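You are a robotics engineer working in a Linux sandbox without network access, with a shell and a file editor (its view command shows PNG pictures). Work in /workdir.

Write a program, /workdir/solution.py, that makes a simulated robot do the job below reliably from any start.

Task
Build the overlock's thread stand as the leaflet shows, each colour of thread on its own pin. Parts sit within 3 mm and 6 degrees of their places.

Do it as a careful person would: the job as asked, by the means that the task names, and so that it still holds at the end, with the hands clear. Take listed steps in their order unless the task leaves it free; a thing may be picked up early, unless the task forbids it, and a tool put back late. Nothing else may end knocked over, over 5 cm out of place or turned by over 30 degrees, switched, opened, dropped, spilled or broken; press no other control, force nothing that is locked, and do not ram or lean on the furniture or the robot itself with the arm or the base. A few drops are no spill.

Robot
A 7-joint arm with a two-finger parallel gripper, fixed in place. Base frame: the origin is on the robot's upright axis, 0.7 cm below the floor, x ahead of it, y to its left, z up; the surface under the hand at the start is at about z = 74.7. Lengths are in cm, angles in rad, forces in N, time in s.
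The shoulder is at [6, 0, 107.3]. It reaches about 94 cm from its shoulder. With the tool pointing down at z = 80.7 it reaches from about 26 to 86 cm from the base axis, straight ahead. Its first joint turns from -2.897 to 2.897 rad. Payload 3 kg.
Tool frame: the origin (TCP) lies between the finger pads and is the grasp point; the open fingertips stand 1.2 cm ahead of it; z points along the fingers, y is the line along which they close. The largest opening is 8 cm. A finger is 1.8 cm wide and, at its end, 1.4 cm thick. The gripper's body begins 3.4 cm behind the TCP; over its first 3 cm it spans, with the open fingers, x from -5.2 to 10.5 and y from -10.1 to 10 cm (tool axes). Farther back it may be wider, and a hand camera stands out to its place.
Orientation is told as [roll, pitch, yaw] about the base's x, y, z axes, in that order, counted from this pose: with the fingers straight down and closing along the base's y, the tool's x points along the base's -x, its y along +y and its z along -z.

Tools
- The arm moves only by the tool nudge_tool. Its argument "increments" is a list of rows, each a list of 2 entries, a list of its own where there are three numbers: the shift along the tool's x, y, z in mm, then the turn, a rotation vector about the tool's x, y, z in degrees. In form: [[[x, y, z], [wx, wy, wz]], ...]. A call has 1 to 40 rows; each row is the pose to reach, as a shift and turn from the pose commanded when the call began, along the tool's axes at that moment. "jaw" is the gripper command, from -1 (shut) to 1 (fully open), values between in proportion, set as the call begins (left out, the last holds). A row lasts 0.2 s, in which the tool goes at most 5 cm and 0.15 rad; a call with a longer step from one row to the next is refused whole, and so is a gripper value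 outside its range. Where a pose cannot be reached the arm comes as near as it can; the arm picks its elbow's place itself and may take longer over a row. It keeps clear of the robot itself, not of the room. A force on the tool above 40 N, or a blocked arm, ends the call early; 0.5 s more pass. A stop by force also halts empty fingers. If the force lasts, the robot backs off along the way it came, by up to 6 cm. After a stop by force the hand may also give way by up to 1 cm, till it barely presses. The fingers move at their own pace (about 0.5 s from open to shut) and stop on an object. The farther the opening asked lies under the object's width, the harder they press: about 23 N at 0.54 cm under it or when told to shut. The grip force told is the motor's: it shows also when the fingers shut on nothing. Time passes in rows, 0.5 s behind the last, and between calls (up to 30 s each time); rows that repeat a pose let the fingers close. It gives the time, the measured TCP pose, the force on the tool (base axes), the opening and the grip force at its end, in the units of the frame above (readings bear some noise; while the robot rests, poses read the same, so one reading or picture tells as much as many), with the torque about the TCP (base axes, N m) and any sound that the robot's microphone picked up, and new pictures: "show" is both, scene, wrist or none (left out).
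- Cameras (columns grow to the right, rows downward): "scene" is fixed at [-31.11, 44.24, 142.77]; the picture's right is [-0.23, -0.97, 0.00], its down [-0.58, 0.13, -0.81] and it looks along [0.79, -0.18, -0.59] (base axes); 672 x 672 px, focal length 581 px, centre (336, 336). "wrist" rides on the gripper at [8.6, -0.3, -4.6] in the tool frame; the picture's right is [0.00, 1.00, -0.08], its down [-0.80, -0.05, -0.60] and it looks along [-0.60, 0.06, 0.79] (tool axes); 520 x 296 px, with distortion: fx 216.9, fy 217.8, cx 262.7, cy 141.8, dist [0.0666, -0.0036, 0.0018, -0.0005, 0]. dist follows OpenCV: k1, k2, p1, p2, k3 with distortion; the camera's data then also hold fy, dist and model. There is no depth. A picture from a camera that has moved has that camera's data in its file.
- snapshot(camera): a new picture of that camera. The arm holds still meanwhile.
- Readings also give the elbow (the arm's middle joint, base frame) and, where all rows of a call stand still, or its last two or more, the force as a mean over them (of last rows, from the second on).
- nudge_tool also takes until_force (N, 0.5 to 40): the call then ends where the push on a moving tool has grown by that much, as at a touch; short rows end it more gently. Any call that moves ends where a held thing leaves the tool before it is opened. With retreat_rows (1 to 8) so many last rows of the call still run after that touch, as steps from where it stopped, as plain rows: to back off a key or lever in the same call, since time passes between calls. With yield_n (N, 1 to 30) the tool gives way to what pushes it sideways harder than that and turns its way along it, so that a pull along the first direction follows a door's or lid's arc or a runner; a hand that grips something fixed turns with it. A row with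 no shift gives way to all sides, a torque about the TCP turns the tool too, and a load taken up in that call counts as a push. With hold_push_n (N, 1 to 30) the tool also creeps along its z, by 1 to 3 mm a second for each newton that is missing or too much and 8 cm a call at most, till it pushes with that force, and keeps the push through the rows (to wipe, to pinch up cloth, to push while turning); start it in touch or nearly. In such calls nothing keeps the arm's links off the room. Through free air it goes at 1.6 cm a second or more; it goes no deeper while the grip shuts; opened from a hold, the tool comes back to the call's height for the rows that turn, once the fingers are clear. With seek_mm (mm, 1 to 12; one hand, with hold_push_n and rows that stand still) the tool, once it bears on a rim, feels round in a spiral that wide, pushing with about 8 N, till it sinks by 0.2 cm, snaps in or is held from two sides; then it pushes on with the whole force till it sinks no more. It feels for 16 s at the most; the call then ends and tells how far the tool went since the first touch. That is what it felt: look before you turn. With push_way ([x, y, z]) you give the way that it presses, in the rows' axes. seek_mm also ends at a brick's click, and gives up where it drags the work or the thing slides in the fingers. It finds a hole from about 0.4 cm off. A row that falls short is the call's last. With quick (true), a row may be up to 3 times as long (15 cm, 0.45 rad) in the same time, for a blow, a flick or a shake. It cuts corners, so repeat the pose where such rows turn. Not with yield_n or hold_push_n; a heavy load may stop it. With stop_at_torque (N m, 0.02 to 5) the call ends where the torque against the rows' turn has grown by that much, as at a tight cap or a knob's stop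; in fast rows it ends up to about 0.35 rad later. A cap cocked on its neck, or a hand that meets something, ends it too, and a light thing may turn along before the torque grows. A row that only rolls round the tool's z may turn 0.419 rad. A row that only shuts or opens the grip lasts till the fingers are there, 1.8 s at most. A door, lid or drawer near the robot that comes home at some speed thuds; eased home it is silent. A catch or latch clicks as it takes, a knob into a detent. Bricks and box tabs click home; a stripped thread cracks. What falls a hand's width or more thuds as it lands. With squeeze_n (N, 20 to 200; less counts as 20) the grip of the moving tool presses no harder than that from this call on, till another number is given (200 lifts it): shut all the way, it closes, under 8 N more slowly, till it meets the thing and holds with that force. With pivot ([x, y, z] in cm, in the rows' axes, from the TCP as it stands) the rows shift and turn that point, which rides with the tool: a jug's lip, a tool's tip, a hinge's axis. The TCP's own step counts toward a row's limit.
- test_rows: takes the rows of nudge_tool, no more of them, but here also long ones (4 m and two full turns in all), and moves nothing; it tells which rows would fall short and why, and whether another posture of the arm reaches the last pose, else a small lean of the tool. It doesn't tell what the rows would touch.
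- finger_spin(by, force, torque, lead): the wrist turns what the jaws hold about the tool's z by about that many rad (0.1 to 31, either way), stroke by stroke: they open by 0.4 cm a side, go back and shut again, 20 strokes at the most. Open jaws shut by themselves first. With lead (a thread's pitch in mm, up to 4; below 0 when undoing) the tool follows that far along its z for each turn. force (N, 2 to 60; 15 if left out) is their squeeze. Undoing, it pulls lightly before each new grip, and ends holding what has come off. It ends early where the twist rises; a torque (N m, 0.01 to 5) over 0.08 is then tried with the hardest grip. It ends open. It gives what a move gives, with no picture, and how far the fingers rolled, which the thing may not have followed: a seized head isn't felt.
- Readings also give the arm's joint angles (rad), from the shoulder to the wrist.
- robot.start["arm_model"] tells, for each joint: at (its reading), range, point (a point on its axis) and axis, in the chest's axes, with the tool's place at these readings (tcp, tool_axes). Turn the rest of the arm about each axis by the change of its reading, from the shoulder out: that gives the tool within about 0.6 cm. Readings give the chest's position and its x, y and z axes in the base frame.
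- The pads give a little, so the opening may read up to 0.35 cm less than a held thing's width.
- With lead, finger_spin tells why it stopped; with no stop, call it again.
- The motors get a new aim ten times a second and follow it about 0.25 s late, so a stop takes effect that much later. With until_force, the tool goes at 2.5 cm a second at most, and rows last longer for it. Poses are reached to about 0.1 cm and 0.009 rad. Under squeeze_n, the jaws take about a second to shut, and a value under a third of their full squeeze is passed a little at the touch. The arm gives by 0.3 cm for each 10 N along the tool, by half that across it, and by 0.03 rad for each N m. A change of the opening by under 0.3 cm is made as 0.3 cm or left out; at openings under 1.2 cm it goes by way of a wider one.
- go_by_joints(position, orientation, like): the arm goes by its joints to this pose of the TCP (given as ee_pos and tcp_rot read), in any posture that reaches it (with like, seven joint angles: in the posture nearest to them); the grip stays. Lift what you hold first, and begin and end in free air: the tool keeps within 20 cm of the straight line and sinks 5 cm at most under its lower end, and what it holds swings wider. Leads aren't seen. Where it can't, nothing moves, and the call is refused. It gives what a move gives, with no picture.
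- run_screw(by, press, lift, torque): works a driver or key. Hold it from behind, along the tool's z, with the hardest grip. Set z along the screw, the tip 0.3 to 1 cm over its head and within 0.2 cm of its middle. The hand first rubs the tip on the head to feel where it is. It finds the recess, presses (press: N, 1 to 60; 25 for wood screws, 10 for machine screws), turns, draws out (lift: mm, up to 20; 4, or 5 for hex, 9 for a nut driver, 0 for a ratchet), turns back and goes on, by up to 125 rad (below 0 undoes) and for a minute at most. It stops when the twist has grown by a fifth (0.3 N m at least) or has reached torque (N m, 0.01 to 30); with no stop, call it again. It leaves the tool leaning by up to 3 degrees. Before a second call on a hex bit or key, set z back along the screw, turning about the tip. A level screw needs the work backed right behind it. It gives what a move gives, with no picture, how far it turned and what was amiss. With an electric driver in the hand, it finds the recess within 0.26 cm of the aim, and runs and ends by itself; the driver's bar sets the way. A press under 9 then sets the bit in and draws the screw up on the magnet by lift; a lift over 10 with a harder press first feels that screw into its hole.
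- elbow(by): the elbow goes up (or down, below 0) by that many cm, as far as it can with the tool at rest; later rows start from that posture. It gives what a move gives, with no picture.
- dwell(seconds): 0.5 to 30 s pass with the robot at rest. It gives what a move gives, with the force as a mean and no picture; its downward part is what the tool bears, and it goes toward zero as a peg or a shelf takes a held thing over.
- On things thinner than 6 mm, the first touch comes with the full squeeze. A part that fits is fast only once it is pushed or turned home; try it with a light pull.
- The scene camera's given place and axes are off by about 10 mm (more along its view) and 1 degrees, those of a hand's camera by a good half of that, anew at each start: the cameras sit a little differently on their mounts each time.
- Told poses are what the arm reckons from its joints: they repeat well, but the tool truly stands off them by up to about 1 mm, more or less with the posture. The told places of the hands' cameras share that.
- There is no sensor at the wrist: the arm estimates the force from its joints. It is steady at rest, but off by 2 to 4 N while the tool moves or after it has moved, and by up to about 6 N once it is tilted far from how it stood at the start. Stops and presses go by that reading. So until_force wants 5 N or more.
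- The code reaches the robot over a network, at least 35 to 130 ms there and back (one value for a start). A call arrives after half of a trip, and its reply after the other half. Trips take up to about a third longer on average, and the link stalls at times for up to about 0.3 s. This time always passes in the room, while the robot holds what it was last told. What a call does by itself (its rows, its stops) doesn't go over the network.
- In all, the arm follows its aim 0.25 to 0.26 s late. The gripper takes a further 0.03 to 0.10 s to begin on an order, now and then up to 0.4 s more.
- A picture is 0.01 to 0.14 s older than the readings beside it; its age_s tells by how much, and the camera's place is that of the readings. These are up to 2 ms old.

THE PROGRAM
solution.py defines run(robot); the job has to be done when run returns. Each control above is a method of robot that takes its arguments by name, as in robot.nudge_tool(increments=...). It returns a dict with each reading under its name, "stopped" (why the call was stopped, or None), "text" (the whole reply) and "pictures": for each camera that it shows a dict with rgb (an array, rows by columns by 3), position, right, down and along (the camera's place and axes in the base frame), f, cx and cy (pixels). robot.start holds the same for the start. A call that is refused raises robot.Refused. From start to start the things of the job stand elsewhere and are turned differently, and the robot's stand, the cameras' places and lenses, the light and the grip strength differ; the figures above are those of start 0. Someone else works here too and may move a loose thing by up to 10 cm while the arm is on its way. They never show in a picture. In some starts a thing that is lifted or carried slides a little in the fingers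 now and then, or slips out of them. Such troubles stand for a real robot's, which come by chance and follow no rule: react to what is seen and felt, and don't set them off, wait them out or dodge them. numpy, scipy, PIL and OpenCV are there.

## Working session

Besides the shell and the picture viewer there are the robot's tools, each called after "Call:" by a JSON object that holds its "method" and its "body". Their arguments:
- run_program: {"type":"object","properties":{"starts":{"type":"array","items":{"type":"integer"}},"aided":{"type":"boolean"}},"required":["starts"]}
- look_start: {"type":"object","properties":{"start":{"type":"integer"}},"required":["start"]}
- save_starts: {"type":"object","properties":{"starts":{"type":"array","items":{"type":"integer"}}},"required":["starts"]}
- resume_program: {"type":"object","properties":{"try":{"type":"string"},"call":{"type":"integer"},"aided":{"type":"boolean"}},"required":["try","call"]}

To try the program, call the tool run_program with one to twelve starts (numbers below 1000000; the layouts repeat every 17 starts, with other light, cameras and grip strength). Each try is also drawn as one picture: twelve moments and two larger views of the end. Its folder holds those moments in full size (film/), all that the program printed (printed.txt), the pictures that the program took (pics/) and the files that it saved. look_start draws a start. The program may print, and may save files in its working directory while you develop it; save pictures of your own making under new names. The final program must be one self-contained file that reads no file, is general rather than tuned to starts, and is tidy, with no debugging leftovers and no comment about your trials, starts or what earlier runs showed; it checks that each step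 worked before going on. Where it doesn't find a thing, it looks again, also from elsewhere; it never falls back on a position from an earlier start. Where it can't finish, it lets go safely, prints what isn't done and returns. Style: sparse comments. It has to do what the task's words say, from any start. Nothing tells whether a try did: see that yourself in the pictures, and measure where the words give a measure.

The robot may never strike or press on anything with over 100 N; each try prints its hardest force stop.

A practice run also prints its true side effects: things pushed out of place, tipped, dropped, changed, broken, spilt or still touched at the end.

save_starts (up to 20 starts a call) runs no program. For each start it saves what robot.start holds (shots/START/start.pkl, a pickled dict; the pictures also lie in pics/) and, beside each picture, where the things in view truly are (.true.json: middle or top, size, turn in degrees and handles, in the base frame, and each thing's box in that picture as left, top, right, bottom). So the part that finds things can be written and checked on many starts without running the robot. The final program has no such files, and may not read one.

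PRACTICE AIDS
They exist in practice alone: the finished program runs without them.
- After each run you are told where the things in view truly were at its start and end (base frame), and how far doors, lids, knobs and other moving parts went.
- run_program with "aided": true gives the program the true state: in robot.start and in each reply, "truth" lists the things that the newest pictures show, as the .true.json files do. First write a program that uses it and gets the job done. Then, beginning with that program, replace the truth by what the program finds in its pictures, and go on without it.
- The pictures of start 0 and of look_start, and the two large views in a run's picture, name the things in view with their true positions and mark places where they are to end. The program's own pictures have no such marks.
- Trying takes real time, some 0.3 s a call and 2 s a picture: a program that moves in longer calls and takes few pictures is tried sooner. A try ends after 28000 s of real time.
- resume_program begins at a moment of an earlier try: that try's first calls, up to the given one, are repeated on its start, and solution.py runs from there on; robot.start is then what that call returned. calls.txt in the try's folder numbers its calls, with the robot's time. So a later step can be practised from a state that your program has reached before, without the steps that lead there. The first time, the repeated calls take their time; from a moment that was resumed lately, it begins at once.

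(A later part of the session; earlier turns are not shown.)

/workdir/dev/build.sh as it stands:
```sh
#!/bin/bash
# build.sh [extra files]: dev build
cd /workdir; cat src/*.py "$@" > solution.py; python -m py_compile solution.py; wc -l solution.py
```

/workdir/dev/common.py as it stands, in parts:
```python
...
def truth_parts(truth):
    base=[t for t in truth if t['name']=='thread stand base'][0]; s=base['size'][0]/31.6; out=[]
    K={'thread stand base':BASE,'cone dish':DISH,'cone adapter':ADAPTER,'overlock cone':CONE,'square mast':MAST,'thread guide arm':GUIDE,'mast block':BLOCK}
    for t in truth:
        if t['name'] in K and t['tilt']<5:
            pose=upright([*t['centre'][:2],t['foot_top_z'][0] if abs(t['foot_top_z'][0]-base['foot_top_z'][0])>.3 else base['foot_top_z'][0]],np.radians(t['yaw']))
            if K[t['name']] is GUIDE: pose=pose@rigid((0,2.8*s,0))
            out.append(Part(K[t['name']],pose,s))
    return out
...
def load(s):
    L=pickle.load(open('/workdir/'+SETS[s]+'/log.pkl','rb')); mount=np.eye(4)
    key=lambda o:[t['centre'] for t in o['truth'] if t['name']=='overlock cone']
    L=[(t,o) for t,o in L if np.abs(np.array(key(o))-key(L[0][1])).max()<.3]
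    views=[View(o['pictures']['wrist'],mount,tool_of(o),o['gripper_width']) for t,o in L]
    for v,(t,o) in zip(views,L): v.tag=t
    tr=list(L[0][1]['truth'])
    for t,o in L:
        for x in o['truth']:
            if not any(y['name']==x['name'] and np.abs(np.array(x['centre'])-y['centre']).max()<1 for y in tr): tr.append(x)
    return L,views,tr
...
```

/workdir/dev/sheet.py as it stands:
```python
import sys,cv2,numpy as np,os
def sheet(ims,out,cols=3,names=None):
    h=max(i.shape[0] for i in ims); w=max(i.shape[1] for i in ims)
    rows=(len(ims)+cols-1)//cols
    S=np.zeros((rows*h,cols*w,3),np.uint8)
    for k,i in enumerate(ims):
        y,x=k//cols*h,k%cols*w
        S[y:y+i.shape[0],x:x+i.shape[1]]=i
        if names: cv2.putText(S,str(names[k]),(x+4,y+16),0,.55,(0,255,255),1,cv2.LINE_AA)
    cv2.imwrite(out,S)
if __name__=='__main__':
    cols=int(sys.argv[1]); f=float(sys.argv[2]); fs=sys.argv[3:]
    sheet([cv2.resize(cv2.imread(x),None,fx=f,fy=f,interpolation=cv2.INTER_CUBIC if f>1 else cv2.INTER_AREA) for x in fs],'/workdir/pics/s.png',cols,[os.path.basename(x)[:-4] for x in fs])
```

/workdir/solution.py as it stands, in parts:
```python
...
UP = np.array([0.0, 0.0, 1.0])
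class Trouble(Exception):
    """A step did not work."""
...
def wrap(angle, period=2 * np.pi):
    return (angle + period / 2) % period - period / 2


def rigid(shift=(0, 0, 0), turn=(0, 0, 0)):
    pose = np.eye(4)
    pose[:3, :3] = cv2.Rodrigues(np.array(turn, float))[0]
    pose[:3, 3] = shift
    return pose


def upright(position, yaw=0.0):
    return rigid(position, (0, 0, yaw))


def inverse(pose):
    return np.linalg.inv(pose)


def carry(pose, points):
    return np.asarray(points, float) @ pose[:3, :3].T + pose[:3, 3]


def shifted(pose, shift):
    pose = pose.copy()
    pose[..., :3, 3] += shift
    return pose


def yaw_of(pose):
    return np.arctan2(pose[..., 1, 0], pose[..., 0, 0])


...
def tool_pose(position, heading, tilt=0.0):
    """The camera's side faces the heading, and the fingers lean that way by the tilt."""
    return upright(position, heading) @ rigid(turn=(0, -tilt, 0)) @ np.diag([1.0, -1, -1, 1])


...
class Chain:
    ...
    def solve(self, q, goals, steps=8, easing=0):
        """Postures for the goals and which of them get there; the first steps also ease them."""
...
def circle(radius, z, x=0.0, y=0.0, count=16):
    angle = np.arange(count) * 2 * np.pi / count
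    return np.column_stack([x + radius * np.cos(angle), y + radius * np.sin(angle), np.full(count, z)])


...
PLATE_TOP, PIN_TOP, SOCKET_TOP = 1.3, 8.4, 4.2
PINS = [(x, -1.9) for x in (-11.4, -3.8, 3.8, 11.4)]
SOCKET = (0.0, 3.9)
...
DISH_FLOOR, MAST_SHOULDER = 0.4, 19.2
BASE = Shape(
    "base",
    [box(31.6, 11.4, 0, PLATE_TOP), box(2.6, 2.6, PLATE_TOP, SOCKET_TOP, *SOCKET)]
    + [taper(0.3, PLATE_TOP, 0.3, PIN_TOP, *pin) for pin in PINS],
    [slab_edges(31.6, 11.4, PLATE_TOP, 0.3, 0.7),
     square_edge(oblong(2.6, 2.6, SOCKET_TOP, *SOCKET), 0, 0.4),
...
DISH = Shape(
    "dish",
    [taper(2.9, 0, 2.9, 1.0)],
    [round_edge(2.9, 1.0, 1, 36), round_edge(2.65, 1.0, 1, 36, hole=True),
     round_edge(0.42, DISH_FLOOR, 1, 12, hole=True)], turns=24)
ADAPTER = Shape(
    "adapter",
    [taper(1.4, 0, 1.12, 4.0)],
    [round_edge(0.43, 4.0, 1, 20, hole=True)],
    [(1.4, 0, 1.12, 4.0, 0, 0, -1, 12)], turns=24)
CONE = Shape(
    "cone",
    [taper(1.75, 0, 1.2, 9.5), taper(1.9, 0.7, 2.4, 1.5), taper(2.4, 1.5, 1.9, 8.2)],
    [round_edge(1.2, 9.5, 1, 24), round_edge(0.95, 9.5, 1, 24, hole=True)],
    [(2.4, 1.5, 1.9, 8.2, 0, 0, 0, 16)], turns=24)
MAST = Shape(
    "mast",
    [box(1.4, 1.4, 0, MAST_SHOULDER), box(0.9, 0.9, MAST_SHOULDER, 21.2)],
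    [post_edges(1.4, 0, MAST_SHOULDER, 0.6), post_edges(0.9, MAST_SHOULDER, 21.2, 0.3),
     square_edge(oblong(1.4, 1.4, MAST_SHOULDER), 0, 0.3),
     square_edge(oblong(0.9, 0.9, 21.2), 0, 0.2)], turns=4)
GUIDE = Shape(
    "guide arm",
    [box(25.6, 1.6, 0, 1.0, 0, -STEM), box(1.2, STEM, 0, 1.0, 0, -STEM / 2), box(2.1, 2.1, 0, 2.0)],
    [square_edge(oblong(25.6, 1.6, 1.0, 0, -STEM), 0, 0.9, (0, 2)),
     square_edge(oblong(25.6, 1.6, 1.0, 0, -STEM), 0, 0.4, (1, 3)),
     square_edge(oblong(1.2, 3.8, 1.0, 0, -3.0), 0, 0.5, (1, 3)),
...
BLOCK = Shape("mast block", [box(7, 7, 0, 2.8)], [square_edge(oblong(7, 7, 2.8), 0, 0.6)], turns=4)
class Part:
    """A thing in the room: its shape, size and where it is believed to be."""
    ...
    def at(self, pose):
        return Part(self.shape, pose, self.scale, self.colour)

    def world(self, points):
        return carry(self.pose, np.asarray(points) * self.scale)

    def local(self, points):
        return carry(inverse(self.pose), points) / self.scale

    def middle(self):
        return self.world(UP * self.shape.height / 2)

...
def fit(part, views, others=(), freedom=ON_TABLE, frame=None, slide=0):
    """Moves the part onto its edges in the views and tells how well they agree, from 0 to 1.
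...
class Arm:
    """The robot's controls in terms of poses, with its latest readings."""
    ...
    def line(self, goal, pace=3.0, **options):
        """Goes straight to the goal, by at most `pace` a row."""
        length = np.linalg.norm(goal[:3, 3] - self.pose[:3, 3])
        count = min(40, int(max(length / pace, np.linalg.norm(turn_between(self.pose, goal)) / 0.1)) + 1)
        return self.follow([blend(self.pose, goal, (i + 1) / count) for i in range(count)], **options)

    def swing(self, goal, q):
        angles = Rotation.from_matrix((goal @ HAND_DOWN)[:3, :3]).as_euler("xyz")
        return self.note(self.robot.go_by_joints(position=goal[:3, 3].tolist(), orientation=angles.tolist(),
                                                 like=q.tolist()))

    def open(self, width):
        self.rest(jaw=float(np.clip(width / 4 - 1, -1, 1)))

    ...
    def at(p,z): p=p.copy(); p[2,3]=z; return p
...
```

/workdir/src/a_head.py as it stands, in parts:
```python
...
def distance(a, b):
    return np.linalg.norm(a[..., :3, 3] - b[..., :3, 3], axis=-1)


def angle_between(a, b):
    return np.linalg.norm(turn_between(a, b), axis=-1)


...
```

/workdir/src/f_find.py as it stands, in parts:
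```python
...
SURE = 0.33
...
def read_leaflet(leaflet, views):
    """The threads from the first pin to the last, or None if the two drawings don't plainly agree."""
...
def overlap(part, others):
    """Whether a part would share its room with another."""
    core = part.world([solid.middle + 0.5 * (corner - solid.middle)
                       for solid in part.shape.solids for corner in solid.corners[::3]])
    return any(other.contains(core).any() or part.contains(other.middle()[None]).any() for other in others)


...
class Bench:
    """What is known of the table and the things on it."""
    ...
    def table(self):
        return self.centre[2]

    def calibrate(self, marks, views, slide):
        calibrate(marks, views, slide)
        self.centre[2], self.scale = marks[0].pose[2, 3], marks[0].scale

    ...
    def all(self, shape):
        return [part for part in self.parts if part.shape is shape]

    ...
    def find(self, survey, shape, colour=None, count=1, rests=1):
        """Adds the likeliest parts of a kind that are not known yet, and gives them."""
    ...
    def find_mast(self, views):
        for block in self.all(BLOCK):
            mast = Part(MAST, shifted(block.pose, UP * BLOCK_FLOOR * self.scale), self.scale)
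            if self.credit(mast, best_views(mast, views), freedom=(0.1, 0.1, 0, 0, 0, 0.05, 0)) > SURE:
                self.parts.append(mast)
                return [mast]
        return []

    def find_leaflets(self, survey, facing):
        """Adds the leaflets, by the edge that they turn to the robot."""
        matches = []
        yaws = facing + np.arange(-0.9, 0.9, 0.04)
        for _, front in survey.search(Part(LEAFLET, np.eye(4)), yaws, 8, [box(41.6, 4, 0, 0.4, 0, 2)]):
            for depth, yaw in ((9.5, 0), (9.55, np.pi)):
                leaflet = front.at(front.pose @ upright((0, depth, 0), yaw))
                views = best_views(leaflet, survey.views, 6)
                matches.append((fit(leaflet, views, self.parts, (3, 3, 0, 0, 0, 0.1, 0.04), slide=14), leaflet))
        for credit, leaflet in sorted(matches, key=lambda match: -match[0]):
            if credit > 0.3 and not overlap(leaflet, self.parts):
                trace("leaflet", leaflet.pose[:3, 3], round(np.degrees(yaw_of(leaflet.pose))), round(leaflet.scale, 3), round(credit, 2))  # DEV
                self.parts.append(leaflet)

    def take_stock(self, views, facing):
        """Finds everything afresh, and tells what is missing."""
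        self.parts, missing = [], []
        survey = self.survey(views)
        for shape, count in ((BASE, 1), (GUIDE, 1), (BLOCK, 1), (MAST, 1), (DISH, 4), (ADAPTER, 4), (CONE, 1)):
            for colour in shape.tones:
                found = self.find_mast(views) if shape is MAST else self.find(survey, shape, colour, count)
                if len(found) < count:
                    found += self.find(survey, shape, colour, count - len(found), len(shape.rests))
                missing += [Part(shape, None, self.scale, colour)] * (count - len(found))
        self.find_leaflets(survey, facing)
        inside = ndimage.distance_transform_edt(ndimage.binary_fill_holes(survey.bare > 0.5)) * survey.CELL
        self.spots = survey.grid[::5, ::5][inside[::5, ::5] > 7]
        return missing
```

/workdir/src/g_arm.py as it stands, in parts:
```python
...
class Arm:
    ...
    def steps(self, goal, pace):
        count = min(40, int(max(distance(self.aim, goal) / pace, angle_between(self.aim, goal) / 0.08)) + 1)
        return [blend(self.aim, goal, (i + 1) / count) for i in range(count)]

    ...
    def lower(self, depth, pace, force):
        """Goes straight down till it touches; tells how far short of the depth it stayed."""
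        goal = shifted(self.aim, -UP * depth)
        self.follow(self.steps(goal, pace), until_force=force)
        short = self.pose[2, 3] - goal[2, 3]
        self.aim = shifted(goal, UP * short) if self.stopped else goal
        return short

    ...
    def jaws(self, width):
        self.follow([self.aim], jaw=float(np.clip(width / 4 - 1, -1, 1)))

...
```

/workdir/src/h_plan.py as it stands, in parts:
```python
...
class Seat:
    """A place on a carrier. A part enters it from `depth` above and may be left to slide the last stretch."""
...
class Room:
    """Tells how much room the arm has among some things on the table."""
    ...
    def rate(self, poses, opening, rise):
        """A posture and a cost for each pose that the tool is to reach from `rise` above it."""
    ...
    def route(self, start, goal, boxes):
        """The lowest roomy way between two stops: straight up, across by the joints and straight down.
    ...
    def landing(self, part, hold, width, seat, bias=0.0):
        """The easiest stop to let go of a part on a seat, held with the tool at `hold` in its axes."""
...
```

```bash
cd /workdir; python - <<'E'
s=open('src/f_find.py').read()
s=s.replace('''            for depth, yaw in ((9.5, 0), (9.55, np.pi)):
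                leaflet = front.at(front.pose @ upright((0, depth, 0), yaw))
''','''            for scale, yaw in itertools.product((0.95, 1.05), (0, np.pi)):
                leaflet = Part(LEAFLET, front.pose @ upright((0, 9.5 * scale, 0), yaw), scale)
''').replace("(3, 3, 0, 0, 0, 0.1, 0.04), slide=14","(3, 3, 0, 0, 0, 0.1, 0.02), slide=14").replace("if credit > 0.3 and not overlap(leaflet","if credit > 0.45 and abs(leaflet.scale - 1) < 0.15 and not overlap(leaflet")
open('src/f_find.py','w').write(s)
E
cat > src/i_job.py <<'E'


# ---------------------------------------------------------------- the job

TABLE_GUESS = 74.5
TRIES = 8
FEELERS = [(0, 0, 0), *circle(0.2, 0, count=4), *circle(0.4, 0, count=8)]


class Builder:
    def __init__(self, robot):
        self.arm, self.bench = Arm(robot), None
        self.held = self.hold = self.grip = None
        self.mounted, self.lost = {}, []
        self.steps = ["dishes", "adapters", "cones", "mast", "guide arm"]
        scene = robot.start["pictures"]["scene"]
        eye, along = np.array(scene["position"]), np.array(scene["along"])
        self.centre = eye + along * (TABLE_GUESS - eye[2]) / along[2]

    # -- getting about

    def room(self, without=None):
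        if self.bench is None:
            return Room(self.arm, TABLE_GUESS + 30, [])
        things = [part for part in self.bench.parts if part not in (without, self.held)]
        return Room(self.arm, self.bench.table, [part.world(part.shape.cloud) for part in things])

    def bearing(self, point):
        return np.arctan2(*(point - self.arm.chain.shoulder)[1::-1])

    def above(self, stop, rise):
        pose = shifted(stop.pose, UP * rise)
        return Stop(0, pose, self.arm.chain.solve([stop.q], pose[None])[0][0])

    def travel(self, stop):
        arm, room = self.arm, self.room()
        if distance(arm.aim, stop.pose) > 2.5 or np.abs(arm.q - stop.q).max() > 0.3:
            boxes = room.boxes(arm.opening)
            if self.held:
                load = carry(inverse(self.hold), self.held.shape.cloud * self.held.scale)
                boxes.append((load.min(0), load.max(0), 0.3))
            up, across = room.route(Stop(0, arm.aim, arm.q), stop, boxes)
            if distance(arm.aim, up.pose) > 0.3:
                arm.line(up.pose, 3.0)
            arm.swing(across.q)
        if distance(arm.aim, stop.pose) > 0.1 or angle_between(arm.aim, stop.pose) > 0.01:
            arm.line(stop.pose)

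    def look_at(self, point, heading, tilt, height):
        """A picture of a point from a height over it, with the hand about so as the room allows."""
        poses = np.array([tool_pose(point, heading + turn, tilt + lean)
                          for turn in np.radians(range(0, 360, 30)) for lean in (0, -0.3, 0.3)])
        sight = poses[:, :3, :3] @ self.arm.sight
        poses = shifted(poses, sight * height / np.minimum(sight[:, 2:], -0.3) - poses[:, :3, :3] @ self.arm.camera)
        wish = 4 * angle_between(poses[0], poses) ** 2
        for rise in (0, 6, 12):
            q, cost = self.room().rate(shifted(poses, UP * rise), 12, 3)
            i = (cost + wish).argmin()
            if np.isfinite(cost[i]):
                self.travel(Stop(0, shifted(poses[i], UP * rise), q[i]))
                return [self.look()]
        return []

    def look(self):
        view = self.arm.look()
        if self.held:
            self.check_hold(view)
            view.load = self.held.at(self.held.pose)
        return view

    # -- finding the things

    def sweep(self, aside=0.0):
        arm, views = self.arm, []
        for radius, heading, tilt, bearings in ((50, np.pi, 0.4, (-52, -26, 0, 26, 52)),
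                                                (92, np.pi, -0.2, (40, 13, -13, -40)),
                                                (72, -1.0, 0.5, (-28, 0, 28))):
            for bearing in self.bearing(self.centre) + aside + np.radians(bearings):
                point = carry(upright([*arm.chain.shoulder[:2], TABLE_GUESS], bearing), (radius, 0, 0))
                views += self.look_at(point, bearing + heading, tilt, 40 + 10 * tilt)
        return views

    def explore(self):
        arm = self.arm
        arm.line(shifted(arm.aim, UP * max(TABLE_GUESS + 36 - arm.aim[2, 3], 0)), 3.0)
        views, missing = [], "everything"
        for aside in (0, 0.25, -0.25):
            views += self.sweep(aside)
            try:
                bench = Bench(views, self.centre)
            except Trouble:
                continue
            missing = ", ".join(map(str, bench.take_stock(views, self.bearing(self.centre) - np.pi / 2)))
            if not missing:
                break
        else:
            raise Trouble(f"not found: {missing}")
        self.bench, self.base = bench, bench.all(BASE)[0]
        for turn in (-1.6, 2.6):
            views += self.look_at(self.base.middle(), self.bearing(self.base.middle()) + turn, 0.0, 18)
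        bench.calibrate([part for part in bench.parts if part.shape is not LEAFLET], views, 2)
        self.threads = self.read(views)

    def read(self, views):
        eye = self.arm.chain.shoulder
        leaflets = [leaflet for leaflet in self.bench.all(LEAFLET) if leaflet.local(eye)[1] < 0]
        leaflets.sort(key=lambda leaflet: distance(leaflet.pose, self.base.pose))
        for turn, leaflet in itertools.product((0, 0.4, -0.4), leaflets):
            point = leaflet.world(carry(PAGE, PAGE_CONES.mean((0, 1))))
            views = views + self.look_at(point, yaw_of(leaflet.pose) - np.pi / 2 + turn, -0.2, 18)
            threads = read_leaflet(leaflet, views)
            if threads:
                return threads
        raise Trouble("the leaflet can't be read")

    def seen(self, part, view, spread):
        """Refits a part that should lie within about `spread` of where it was; tells whether it is there."""
        before = part.pose
        turn = spread / 2 if part.shape is MAST else spread / np.ptp(part.shape.cloud, axis=0).max()
        credit = self.bench.credit(part, [view], freedom=(spread, spread, 0, 0, 0, turn, 0), slide=3 + int(8 * spread))
        trace("seen", part, round(credit, 2), (part.pose - before)[:2, 3], check=part)  # DEV
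        if credit < SURE:
            part.pose = before
        self.bring_along(part, before)
        return credit >= SURE

    def bring_along(self, carrier, before):
        if carrier is self.base:
            for part in self.mounted:
                part.pose = carrier.pose @ inverse(before) @ part.pose

    def search(self, part):
        """Finds a part that is not where it was: close by first, then all over the table."""
        bench, views, around = self.bench, [], part.middle()
        around[2] = bench.table
        bench.parts.remove(part)
        for turns in ((np.pi, -2.0, -0.8), (0.5, 2.2), None):
            for turn in turns or ():
                views += self.look_at(around, self.bearing(around) + turn, 0.25, 32)
            if turns is None:
                views += self.sweep()
            survey = bench.survey(views, around, 24) if turns else bench.survey(views)
            found = []
            if part.shape is MAST:
                blocks, bench.parts = bench.all(BLOCK), [other for other in bench.parts if other.shape is not BLOCK]
                if not bench.find(survey, BLOCK):
                    bench.parts += blocks
                found = bench.find_mast(views)
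            found = found or bench.find(survey, part.shape, part.colour, 1, len(part.shape.rests))
            if found:
                before, part.pose, bench.parts[-1] = part.pose, found[0].pose, part
                return self.bring_along(part, before)
        raise Trouble(f"the {part} is nowhere to be seen")

    # -- handling

    def pick(self, grasp):
        """Takes a part; tells False if it has to be planned anew as it lies elsewhere."""
        arm, part = self.arm, grasp.part
        planned = part.pose
        self.travel(self.above(grasp.stop, HOVER))
        arm.jaws(grasp.opening)
        if not self.seen(part, self.look(), 0.6):
            print(f"The {part} is not where it was.")
            self.search(part)
            return False
        if distance(part.pose, planned) > 0.6 or angle_between(part.pose, planned) > 0.1:
            return False
        hover = shifted(part.pose @ inverse(planned) @ grasp.stop.pose, UP * HOVER)
        arm.line(hover)
        width = grasp.grip.width * part.scale
        if arm.lower(HOVER, 0.5, 12) < 0.3:
            arm.jaws(0)
        trace("grip", part, round(arm.opening - width, 2), round(grasp.cost, 1), "tilt", round(np.degrees(np.arcsin(arm.pose[2, 0]))))  # DEV
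        if not -0.7 < arm.opening - width < 0.4:
            arm.jaws(grasp.opening)
            arm.line(hover)
            raise Trouble(f"the grip on the {part} failed")
        hold = inverse(part.pose) @ arm.pose
        off_centre = carry(inverse(hold), np.array(grasp.grip.point) * part.scale)[1]
        self.held, self.grip, self.hold = part, grasp.grip, hold @ rigid((0, off_centre, 0))
        arm.line(hover, 1.0)
        return True

    def check_hold(self, view):
        """Measures how the held part sits in the fingers, where it may have slid or turned."""
        part, tool = self.held, view.tool
        if self.arm.opening < 0.5:
            raise Trouble(f"the {part} has slipped out")
        part.pose = tool @ inverse(self.hold)
        slid = [part.at(tool @ rigid(turn=(0, turn, 0)) @ inverse(self.hold)) for turn in np.arange(-0.6, 0.61, 0.1)]
        still = fit(part, [view], (), (0.05, 0.04, 0.05, 0.003, 0.01, 0.003, 0), tool)
        credits = [fit(guess, [view], (), (0.6, 0.04, 0.6, 0.005, 0.1, 0.005, 0), tool, 22) for guess in slid]
        if max(credits) > still + 0.08:
            part.pose = slid[np.argmax(credits)].pose
        trace("hold", part, round(still, 2), round(max(credits), 2), check=part)  # DEV
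        self.hold = inverse(part.pose) @ tool

    def aligned(self, seat):
        """The tool's pose that has the held part on its seat."""
        poses = seat.pose @ self.held.shape.spins @ self.hold
        return poses[angle_between(self.arm.aim, poses).argmin()]

    def approach(self, seat):
        """Brings the held part over its seat with both freshly measured; gives the stop to let go at."""
        arm, part = self.arm, self.held
        for _ in range(4):
            turns = angle_between(arm.aim, seat.pose @ part.shape.spins @ self.hold)
            stop = self.room().landing(part, self.hold, self.grip.width * part.scale, seat, 0.3 * (turns > 0.13))
            if np.isinf(stop.cost):
                raise Trouble(f"there is no room to set the {part} down")
            short = stop.pose[2, 3] - (seat.pose @ self.hold)[2, 3]
            self.travel(self.above(stop, seat.depth - short + 4))
            view = self.look()
            if seat.carrier is self.base and not self.seen(self.base, view, 0.15):
                self.search(self.base)
                continue
            aligned = shifted(self.aligned(seat), UP * short)
            if distance(aligned, stop.pose) < 0.3 and angle_between(aligned, stop.pose) < 0.05:
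                return short
        raise Trouble(f"the {part} won't come into line")

    def put(self, seat):
        arm, part = self.arm, self.held
        short = self.approach(seat)
        for feeler in FEELERS if seat.depth else ():
            for _ in range(4):
                ready = shifted(self.aligned(seat), UP * (seat.depth + 0.6) + feeler)
                arm.line(ready, 0.8)
                self.look()
                if distance(shifted(self.aligned(seat), UP * (seat.depth + 0.6) + feeler), ready) < 0.08:
                    break
            stuck = arm.lower(1.6, 0.2, 11)
            trace("enter", part, round(stuck, 2), arm.force, feeler)  # DEV
            if stuck < 0.4:
                break
            arm.line(ready, 0.5)
        else:
            if seat.depth:
                raise Trouble(f"the {part} won't go onto its place")
        depth = arm.aim[2, 3] - self.aligned(seat)[2, 3] - short
        if depth > 0.5 and arm.lower(depth - 0.3, 0.5, 14) > 0.4:
            raise Trouble(f"the {part} jams")
        depth = arm.aim[2, 3] - self.aligned(seat)[2, 3] - short
        arm.lower(depth + (0.4 if short < 0.01 else 0), 0.12, 7)
        trace("down", part, round(short, 2), round(arm.pose[2, 3] - self.aligned(seat)[2, 3], 2), arm.force)  # DEV
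        arm.jaws(arm.opening + 1.2)
        self.held, part.pose = None, seat.pose
        arm.line(shifted(arm.aim, UP * max(seat.depth - short + 3, 7)))

    def install(self, choices):
        """Puts the easiest of some parts on its seat, and gives that part."""
        for _ in range(TRIES):
            grasp = Grasp(np.inf, *[None] * 4)
            for part in sorted(choices, key=lambda part: np.linalg.norm(part.middle() - self.arm.chain.shoulder)):
                if grasp.cost > 3.5:
                    grasp = min(grasp, self.room(part).grasp(part, choices[part]), key=lambda grasp: grasp.cost)
            if np.isinf(grasp.cost):
                raise Trouble(f"no {part.shape.name} can be reached")
            part = grasp.part
            try:
                if self.pick(grasp):
                    self.put(choices[part])
                    self.seen(part, self.look(), 0.15)
                    self.mounted[part] = choices[part]
                    return part
            except Trouble as trouble:
                print(f"Trying again: {trouble}.")
                trace(self.arm.stopped)  # DEV
                if self.held and self.arm.opening > 0.5:
                    self.arm.jaws(0)
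                if self.held and self.arm.opening > 0.5:
                    raise
                if self.held:
                    part.pose, self.held = self.arm.pose @ inverse(self.hold), None
                    self.arm.jaws(8)
                    self.search(part)
        raise Trouble(f"the {part} took too many tries")

    def build(self):
        self.explore()
        bench, base = self.bench, self.base
        print("The leaflet shows:", ", ".join(self.threads))
        for shape, height, slide in ((DISH, PLATE_TOP, 4), (ADAPTER, PLATE_TOP + DISH_FLOOR, 4)):
            for pin in PINS:
                seat = Seat(base, (*pin, height), PIN_TOP - height, slide)
                self.install({part: seat for part in bench.all(shape) if part not in self.mounted})
            self.steps.pop(0)
        seats = {thread: Seat(base, (*pin, height), PIN_TOP - height, 2) for thread, pin in zip(self.threads, PINS)}
        for _ in PINS:
            self.install({part: seats[part.colour] for part in bench.all(CONE) if part not in self.mounted})
        self.steps.pop(0)
        mast = self.install({bench.all(MAST)[0]: Seat(base, (*SOCKET, PLATE_TOP), SOCKET_TOP - PLATE_TOP)})
        self.steps.pop(0)
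        self.install({bench.all(GUIDE)[0]: Seat(mast, (0, 0, MAST_SHOULDER), MAST_TOP - MAST_SHOULDER)})
        self.steps.pop(0)


def run(robot):
    builder = Builder(robot)
    try:
        builder.build()
        print("The thread stand is built.")
    except (Trouble, robot.Refused) as trouble:
        print(f"Stopped: {trouble}. Not done: {', '.join(builder.steps)}.")
E
cat > dev/wrap.py <<'E'


import pickle as _pickle, time as _time, traceback as _tb
np.set_printoptions(precision=2,suppress=True,linewidth=200)
_run=run; _LOG=[]; _OUT=[None]; _TRUTH=[[]]
_NAMES={'base':'thread stand base','dish':'cone dish','adapter':'cone adapter','cone':'overlock cone','mast':'square mast','guide arm':'thread guide arm',"mast's block":'mast block'}
def trace(*a,check=None):
    s=' '.join(map(str,a))
    if check is not None:
        c=[t for t in _TRUTH[0] if t['name']==_NAMES[check.shape.name]]
        if c:
            m=check.world((check.shape.cloud.max(0)+check.shape.cloud.min(0))/2); t=min(c,key=lambda t:np.linalg.norm(t['centre']-m))
            s+=f" | err {m-t['centre']} tilt {np.degrees(np.arccos(min(1,check.pose[2,2]))):.1f}/{t['tilt']}"
            if check.shape.turns<24: s+=f" yaw {wrap(np.degrees(yaw_of(check.pose))-t['yaw'],360/check.shape.turns):.1f}"
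    _print(len(_LOG),s,file=_OUT[0],flush=True)
_print=print
def print(*a): _print(*a); trace('>>',*a)
class _Proxy:
    def __init__(s,r): s._r=r; s.start=r.start; s.Refused=r.Refused
    def __getattr__(s,n):
        def f(**k):
            try: o=getattr(s._r,n)(**k)
            except s.Refused as e: _LOG.append((n,k,str(e))); trace('REFUSED',n,e); raise
            _LOG.append((n,k,o))
            if o.get('pictures') and 'truth' in o: _TRUTH[0]=o['truth']
            if o.get('stopped') and 'as was asked' not in o['stopped']: trace('STOP',o['stopped'][:150])
            for l in o['text'].split('\n'):
                if 'sound' in l or 'hear' in l: trace('SOUND',l[:150])
            return o
        return f
def run(robot):
    _OUT[0]=open('log.txt','w'); t=_time.time(); c=_time.process_time()
    try: _run(_Proxy(robot))
    except Exception: trace(_tb.format_exc()); raise
    finally:
        trace('real',round(_time.time()-t),'cpu',round(_time.process_time()-c))
        if not getattr(robot,'replay',0): _pickle.dump((robot.start,_LOG),open('log.pkl','wb'))
E
cat > dev/replay.py <<'E'
# replay.py RUN [stop_call]: runs solution.py on the logged replies
import sys,pickle,os,numpy as np
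class End(BaseException): pass
class Robot:
    replay=1
    class Refused(Exception): pass
    def __init__(s,run,stop=10**9): s.start,s.log=pickle.load(open(f'/workdir/runs/{run}/log.pkl','rb')); s.i=0; s.stop=stop
    def __getattr__(s,n):
        def f(**k):
            if s.i>=min(len(s.log),s.stop): raise End('end of log')
            m,kk,o=s.log[s.i]; s.i+=1
            if m!=n or set(kk)!=set(k): raise End(f'diverged at {s.i}: {n} {list(k)} vs {m} {list(kk)}')
            if isinstance(o,str): raise s.Refused(o)
            return o
        return f
if __name__=='__main__':
    os.makedirs('/tmp/rp',exist_ok=True); os.chdir('/tmp/rp'); g={}
    exec(compile(open('/workdir/solution.py').read(),'/workdir/solution.py','exec'),g)
    try: g['run'](Robot(sys.argv[1],*map(int,sys.argv[2:])))
    except End as e: print(e)
E
echo "trace=lambda *a,**k:None" >> dev/common.py
dev/build.sh dev/wrap.py
```

```text
1423 solution.py
```

Call:
{"method": "run_program", "body": {"starts": [17], "aided": true}}

```text
start 17: the program ran to its end; ended at 653 s after 407 calls; force stops 0; side effects: stand mast is still touched; picture: runs/008_start17/film.png
truly, at the start (base frame, cm): thread stand base middle [63.0, 27.9, 78.6], turned -46.0 degrees; cone dish middle [34.7, 29.8, 75.2], turned 115.0 degrees; cone adapter middle [16.3, 41.1, 76.6], turned -134.0 degrees; overlock cone middle [82.5, 3.6, 79.2], turned 83.0 degrees; cone dish middle [28.3, 55.0, 75.2], turned -166.0 degrees; cone adapter middle [51.5, -7.1, 76.6], turned 103.0 degrees; overlock cone middle [45.3, 9.0, 79.2], turned -38.0 degrees; cone dish middle [39.5, 52.9, 75.2], turned 40.0 degrees; cone adapter middle [31.3, 18.3, 76.6], turned -42.0 degrees; overlock cone middle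 [73.9, -7.4, 79.2], turned -157.0 degrees; cone dish middle [24.8, 41.2, 75.2], turned 122.0 degrees; cone adapter middle [40.3, 42.9, 76.6], turned 16.0 degrees; overlock cone middle [60.7, 1.7, 79.2], turned -70.0 degrees; square mast middle [73.8, 8.0, 85.4], turned 31.0 degrees; thread guide arm middle [53.4, 20.3, 75.6], turned -33.0 degrees
truly, at the end (base frame, cm): thread stand base middle [63.0, 27.9, 78.6], turned -46.0 degrees; cone dish middle [54.2, 34.5, 76.5], turned 114.0 degrees; overlock cone middle [54.2, 34.5, 80.8], turned -112.0 degrees; cone dish middle [64.3, 24.1, 76.5], turned -167.0 degrees; overlock cone middle [59.3, 29.2, 80.8], turned -38.0 degrees; cone dish middle [69.4, 18.8, 76.5], turned -50.0 degrees; overlock cone middle [64.3, 24.2, 80.8], turned -128.0 degrees; cone dish middle [59.3, 29.2, 76.5], turned 121.0 degrees; overlock cone middle [69.4, 18.8, 80.8], turned -161.0 degrees; square mast middle [66.0, 30.2, 89.2], turned 134.0 degrees; thread guide arm middle [53.4, 20.3, 75.6], turned -33.0 degrees; mast block middle [73.8, 8.0, 76.0], turned -65.0 degrees; leaflet middle [93.9, 32.0, 87.8], turned 130.0 degrees; leaflet middle [60.1, 61.1, 87.8], turned -50.0 degrees
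The leaflet shows: yellow, blue, red, white
Trying again: the mast won't go onto its place.
Stopped: the mast won't go onto its place. Not done: mast, guide arm.
```

```bash
cd /workdir && ls runs src dev && wc -l src/* && cat runs/008_start17/log.txt | tail -80
```

```text
dev:
build.sh
cal.pkl
cal1.py
col1.py
collect1.py
common.py
dims.py
explore1.py
find1.py
find2.py
find3.py
ik1.py
ortho1.py
phys1.py
plan1.py
replay.py
sheet.py
t.py
wrap.py

runs:
002_start14
003_start0
004_start0
005_start1
005_start12
005_start14
005_start5
005_start8
005_start9
006_start0
008_start17

src:
a_head.py
b_chain.py
c_shapes.py
d_dims.py
e_view.py
f_find.py
g_arm.py
h_plan.py
i_job.py
   79 src/a_head.py
   71 src/b_chain.py
  157 src/c_shapes.py
   74 src/d_dims.py
  249 src/e_view.py
  233 src/f_find.py
   67 src/g_arm.py
  151 src/h_plan.py
  305 src/i_job.py
 1386 total
229 seen adapter 0.88 [-0.02 -0.02] | err [-0.07  0.06 -0.03] tilt 0.0/0
232 grip adapter -0.05 2.2 tilt 0
238 hold adapter 0.75 0.79 | err [-0.04  0.09 -0.02] tilt 0.3/0
238 seen base 0.64 [-0.    0.02] | err [0.02 0.01 0.03] tilt 0.0/0 yaw 0.3
240 hold adapter 0.73 0.75 | err [-0.05  0.02  0.01] tilt 0.0/0
241 enter adapter 0.74 [-0.5  3.   2.4] (0, 0, 0)
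244 hold adapter 0.73 0.77 | err [-0.01  0.    0.04] tilt 0.5/1
245 enter adapter 0.83 [-0.5  1.7  0.4] [0.2 0.  0. ]
248 hold adapter 0.72 0.74 | err [0.03 0.04 0.09] tilt 0.2/1
249 enter adapter 0.89 [-0.8 -0.2  2.9] [0.  0.2 0. ]
252 hold adapter 0.78 0.79 | err [ 0.04 -0.04  0.04] tilt 0.3/0
253 enter adapter -0.06 [2.5 1.3 2.1] [-0.2  0.   0. ]
255 down adapter 0.0 0.17 [4.1 1.1 2.7]
258 seen adapter 0.86 [-0.16  0.01] | err [-0.03  0.08 -0.14] tilt 0.0/0
264 seen blue cone 0.91 [-0.02 -0.01] | err [ 0.01  0.04 -0.06] tilt 0.0/0
267 grip blue cone -0.03 1.0 tilt 0
272 hold blue cone 0.77 0.78 | err [-0.1   0.05 -0.02] tilt 0.7/0
272 seen base 0.7 [-0.02 -0.02] | err [ 0.   -0.01  0.03] tilt 0.0/0 yaw 0.2
274 hold blue cone 0.74 0.76 | err [-0.09  0.09 -0.07] tilt 0.3/0
275 enter blue cone 0.01 [1.7 2.2 0.4] (0, 0, 0)
277 down blue cone 0.0 0.02 [1.1 2.8 3.6]
280 seen blue cone 0.9 [ 0.16 -0.07] | err [ 0.07  0.02 -0.07] tilt 0.0/0
283 seen white cone 0.82 [0.02 0.01] | err [-0.02  0.04 -0.06] tilt 0.0/0
286 grip white cone -0.0 1.1 tilt 0
291 hold white cone 0.55 0.58 | err [-0.01 -0.03  0.04] tilt 0.0/0
291 seen base 0.54 [0.06 0.06] | err [0.06 0.05 0.03] tilt 0.0/0 yaw 0.1
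293 hold white cone 0.58 0.55 | err [-0.02  0.05 -0.05] tilt 0.6/0
294 enter white cone -0.01 [1.  2.3 0.6] (0, 0, 0)
296 down white cone 0.0 0.04 [0.7 1.9 1.9]
299 seen white cone 0.81 [-0.   -0.09] | err [ 0.03 -0.01 -0.07] tilt 0.0/0
304 seen red cone 0.85 [0.02 0.01] | err [-0.03  0.01 -0.06] tilt 0.0/0
307 grip red cone -0.03 2.7 tilt 0
312 hold red cone 0.77 0.81 | err [-0.05 -0.02  0.01] tilt 0.2/0
312 seen base 0.58 [-0.08  0.04] | err [-0.02  0.08  0.03] tilt 0.0/0 yaw 0.0
314 hold red cone 0.8 0.83 | err [ 0.01  0.03 -0.09] tilt 0.5/0
315 enter red cone 0.02 [-0.7  1.4  2.9] (0, 0, 0)
317 down red cone 0.0 0.05 [0.9 0.7 2.4]
320 seen red cone 0.86 [0.02 0.16] | err [-0.01  0.12 -0.07] tilt 0.0/0
326 seen yellow cone 0.88 [-0.01  0.02] | err [ 0.01  0.07 -0.06] tilt 0.0/0
329 grip yellow cone -0.03 2.2 tilt -12
335 hold yellow cone 0.75 0.8 | err [-0.04  0.02 -0.09] tilt 0.7/0
335 seen base 0.6 [ 0.01 -0.1 ] | err [-0.01 -0.02  0.03] tilt 0.0/0 yaw 0.1
337 hold yellow cone 0.77 0.8 | err [-0.02  0.06 -0.02] tilt 0.2/1
338 enter yellow cone 0.0 [1.7 2.8 0.4] (0, 0, 0)
340 down yellow cone 0.0 0.04 [0.8 4.  2.5]
343 seen yellow cone 0.85 [ 0.1  -0.13] | err [ 0.03 -0.08 -0.07] tilt 0.0/0
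346 seen mast 0.82 [-0.05  0.06] | err [-0.09  0.08 -0.04] tilt 0.0/0 yaw 0.6
349 grip mast -0.05 0.1 tilt 0
354 hold mast 0.88 0.88 | err [-0.12 -0.04 -0.01] tilt 0.1/0 yaw 0.8
354 seen base 0.67 [0.01 0.05] | err [-0.    0.03  0.03] tilt 0.0/0 yaw 0.2
356 hold mast 0.84 0.85 | err [-0.1  -0.06  0.05] tilt 0.2/0 yaw 0.8
357 enter mast 0.97 [0.7 1.9 1.7] (0, 0, 0)
360 hold mast 0.8 0.81 | err [-0.12 -0.06 -0.01] tilt 0.4/0 yaw -0.2
361 enter mast 1.0 [-1.2  3.1  2.7] [0.2 0.  0. ]
364 hold mast 0.82 0.85 | err [-0.1  -0.08  0.04] tilt 0.2/0 yaw 0.2
365 enter mast 1.02 [0.4 1.4 1.4] [0.  0.2 0. ]
368 hold mast 0.82 0.84 | err [-0.06 -0.04  0.01] tilt 0.4/1 yaw 0.2
369 enter mast 1.03 [1.3 0.3 3.3] [-0.2  0.   0. ]
372 hold mast 0.82 0.82 | err [-0.08  0.02 -0.02] tilt 0.3/0 yaw 0.2
373 enter mast 1.0 [0.3 2.  2.2] [-0.  -0.2  0. ]
376 hold mast 0.82 0.86 | err [-0.06 -0.02  0.05] tilt 0.2/0 yaw 0.3
377 enter mast 1.02 [0.7 1.5 3.5] [0.4 0.  0. ]
380 hold mast 0.83 0.86 | err [-0.12  0.01 -0.01] tilt 0.3/0 yaw 0.3
381 enter mast 1.02 [0.6 2.  1.8] [0.28 0.28 0.  ]
384 hold mast 0.84 0.87 | err [-0.1  -0.    0.03] tilt 0.5/1 yaw 0.3
385 enter mast 1.05 [0.4 1.8 0.9] [0.  0.4 0. ]
388 hold mast 0.86 0.87 | err [-0.08 -0.06  0.04] tilt 0.5/1 yaw 0.3
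389 enter mast 1.02 [0.  0.9 2. ] [-0.28  0.28  0.  ]
392 hold mast 0.84 0.88 | err [-0.13 -0.06  0.03] tilt 0.7/1 yaw 0.3
393 enter mast 1.02 [1.7 0.8 1. ] [-0.4  0.   0. ]
396 hold mast 0.78 0.81 | err [-0.08 -0.04 -0.02] tilt 0.6/1 yaw 0.2
397 enter mast 0.97 [2.3 1.5 3.9] [-0.28 -0.28  0.  ]
400 hold mast 0.78 0.74 | err [-0.09 -0.06 -0.07] tilt 0.6/1 yaw 0.3
401 enter mast 0.97 [0.2 0.9 2.8] [-0.  -0.4  0. ]
404 hold mast 0.78 0.78 | err [-0.09 -0.07 -0.06] tilt 0.4/1 yaw 0.3
405 enter mast 0.99 [0.1 0.3 3.2] [ 0.28 -0.28  0.  ]
406 >> Trying again: the mast won't go onto its place.
406 None
407 >> Stopped: the mast won't go onto its place. Not done: mast, guide arm.
407 real 604 cpu 38
```

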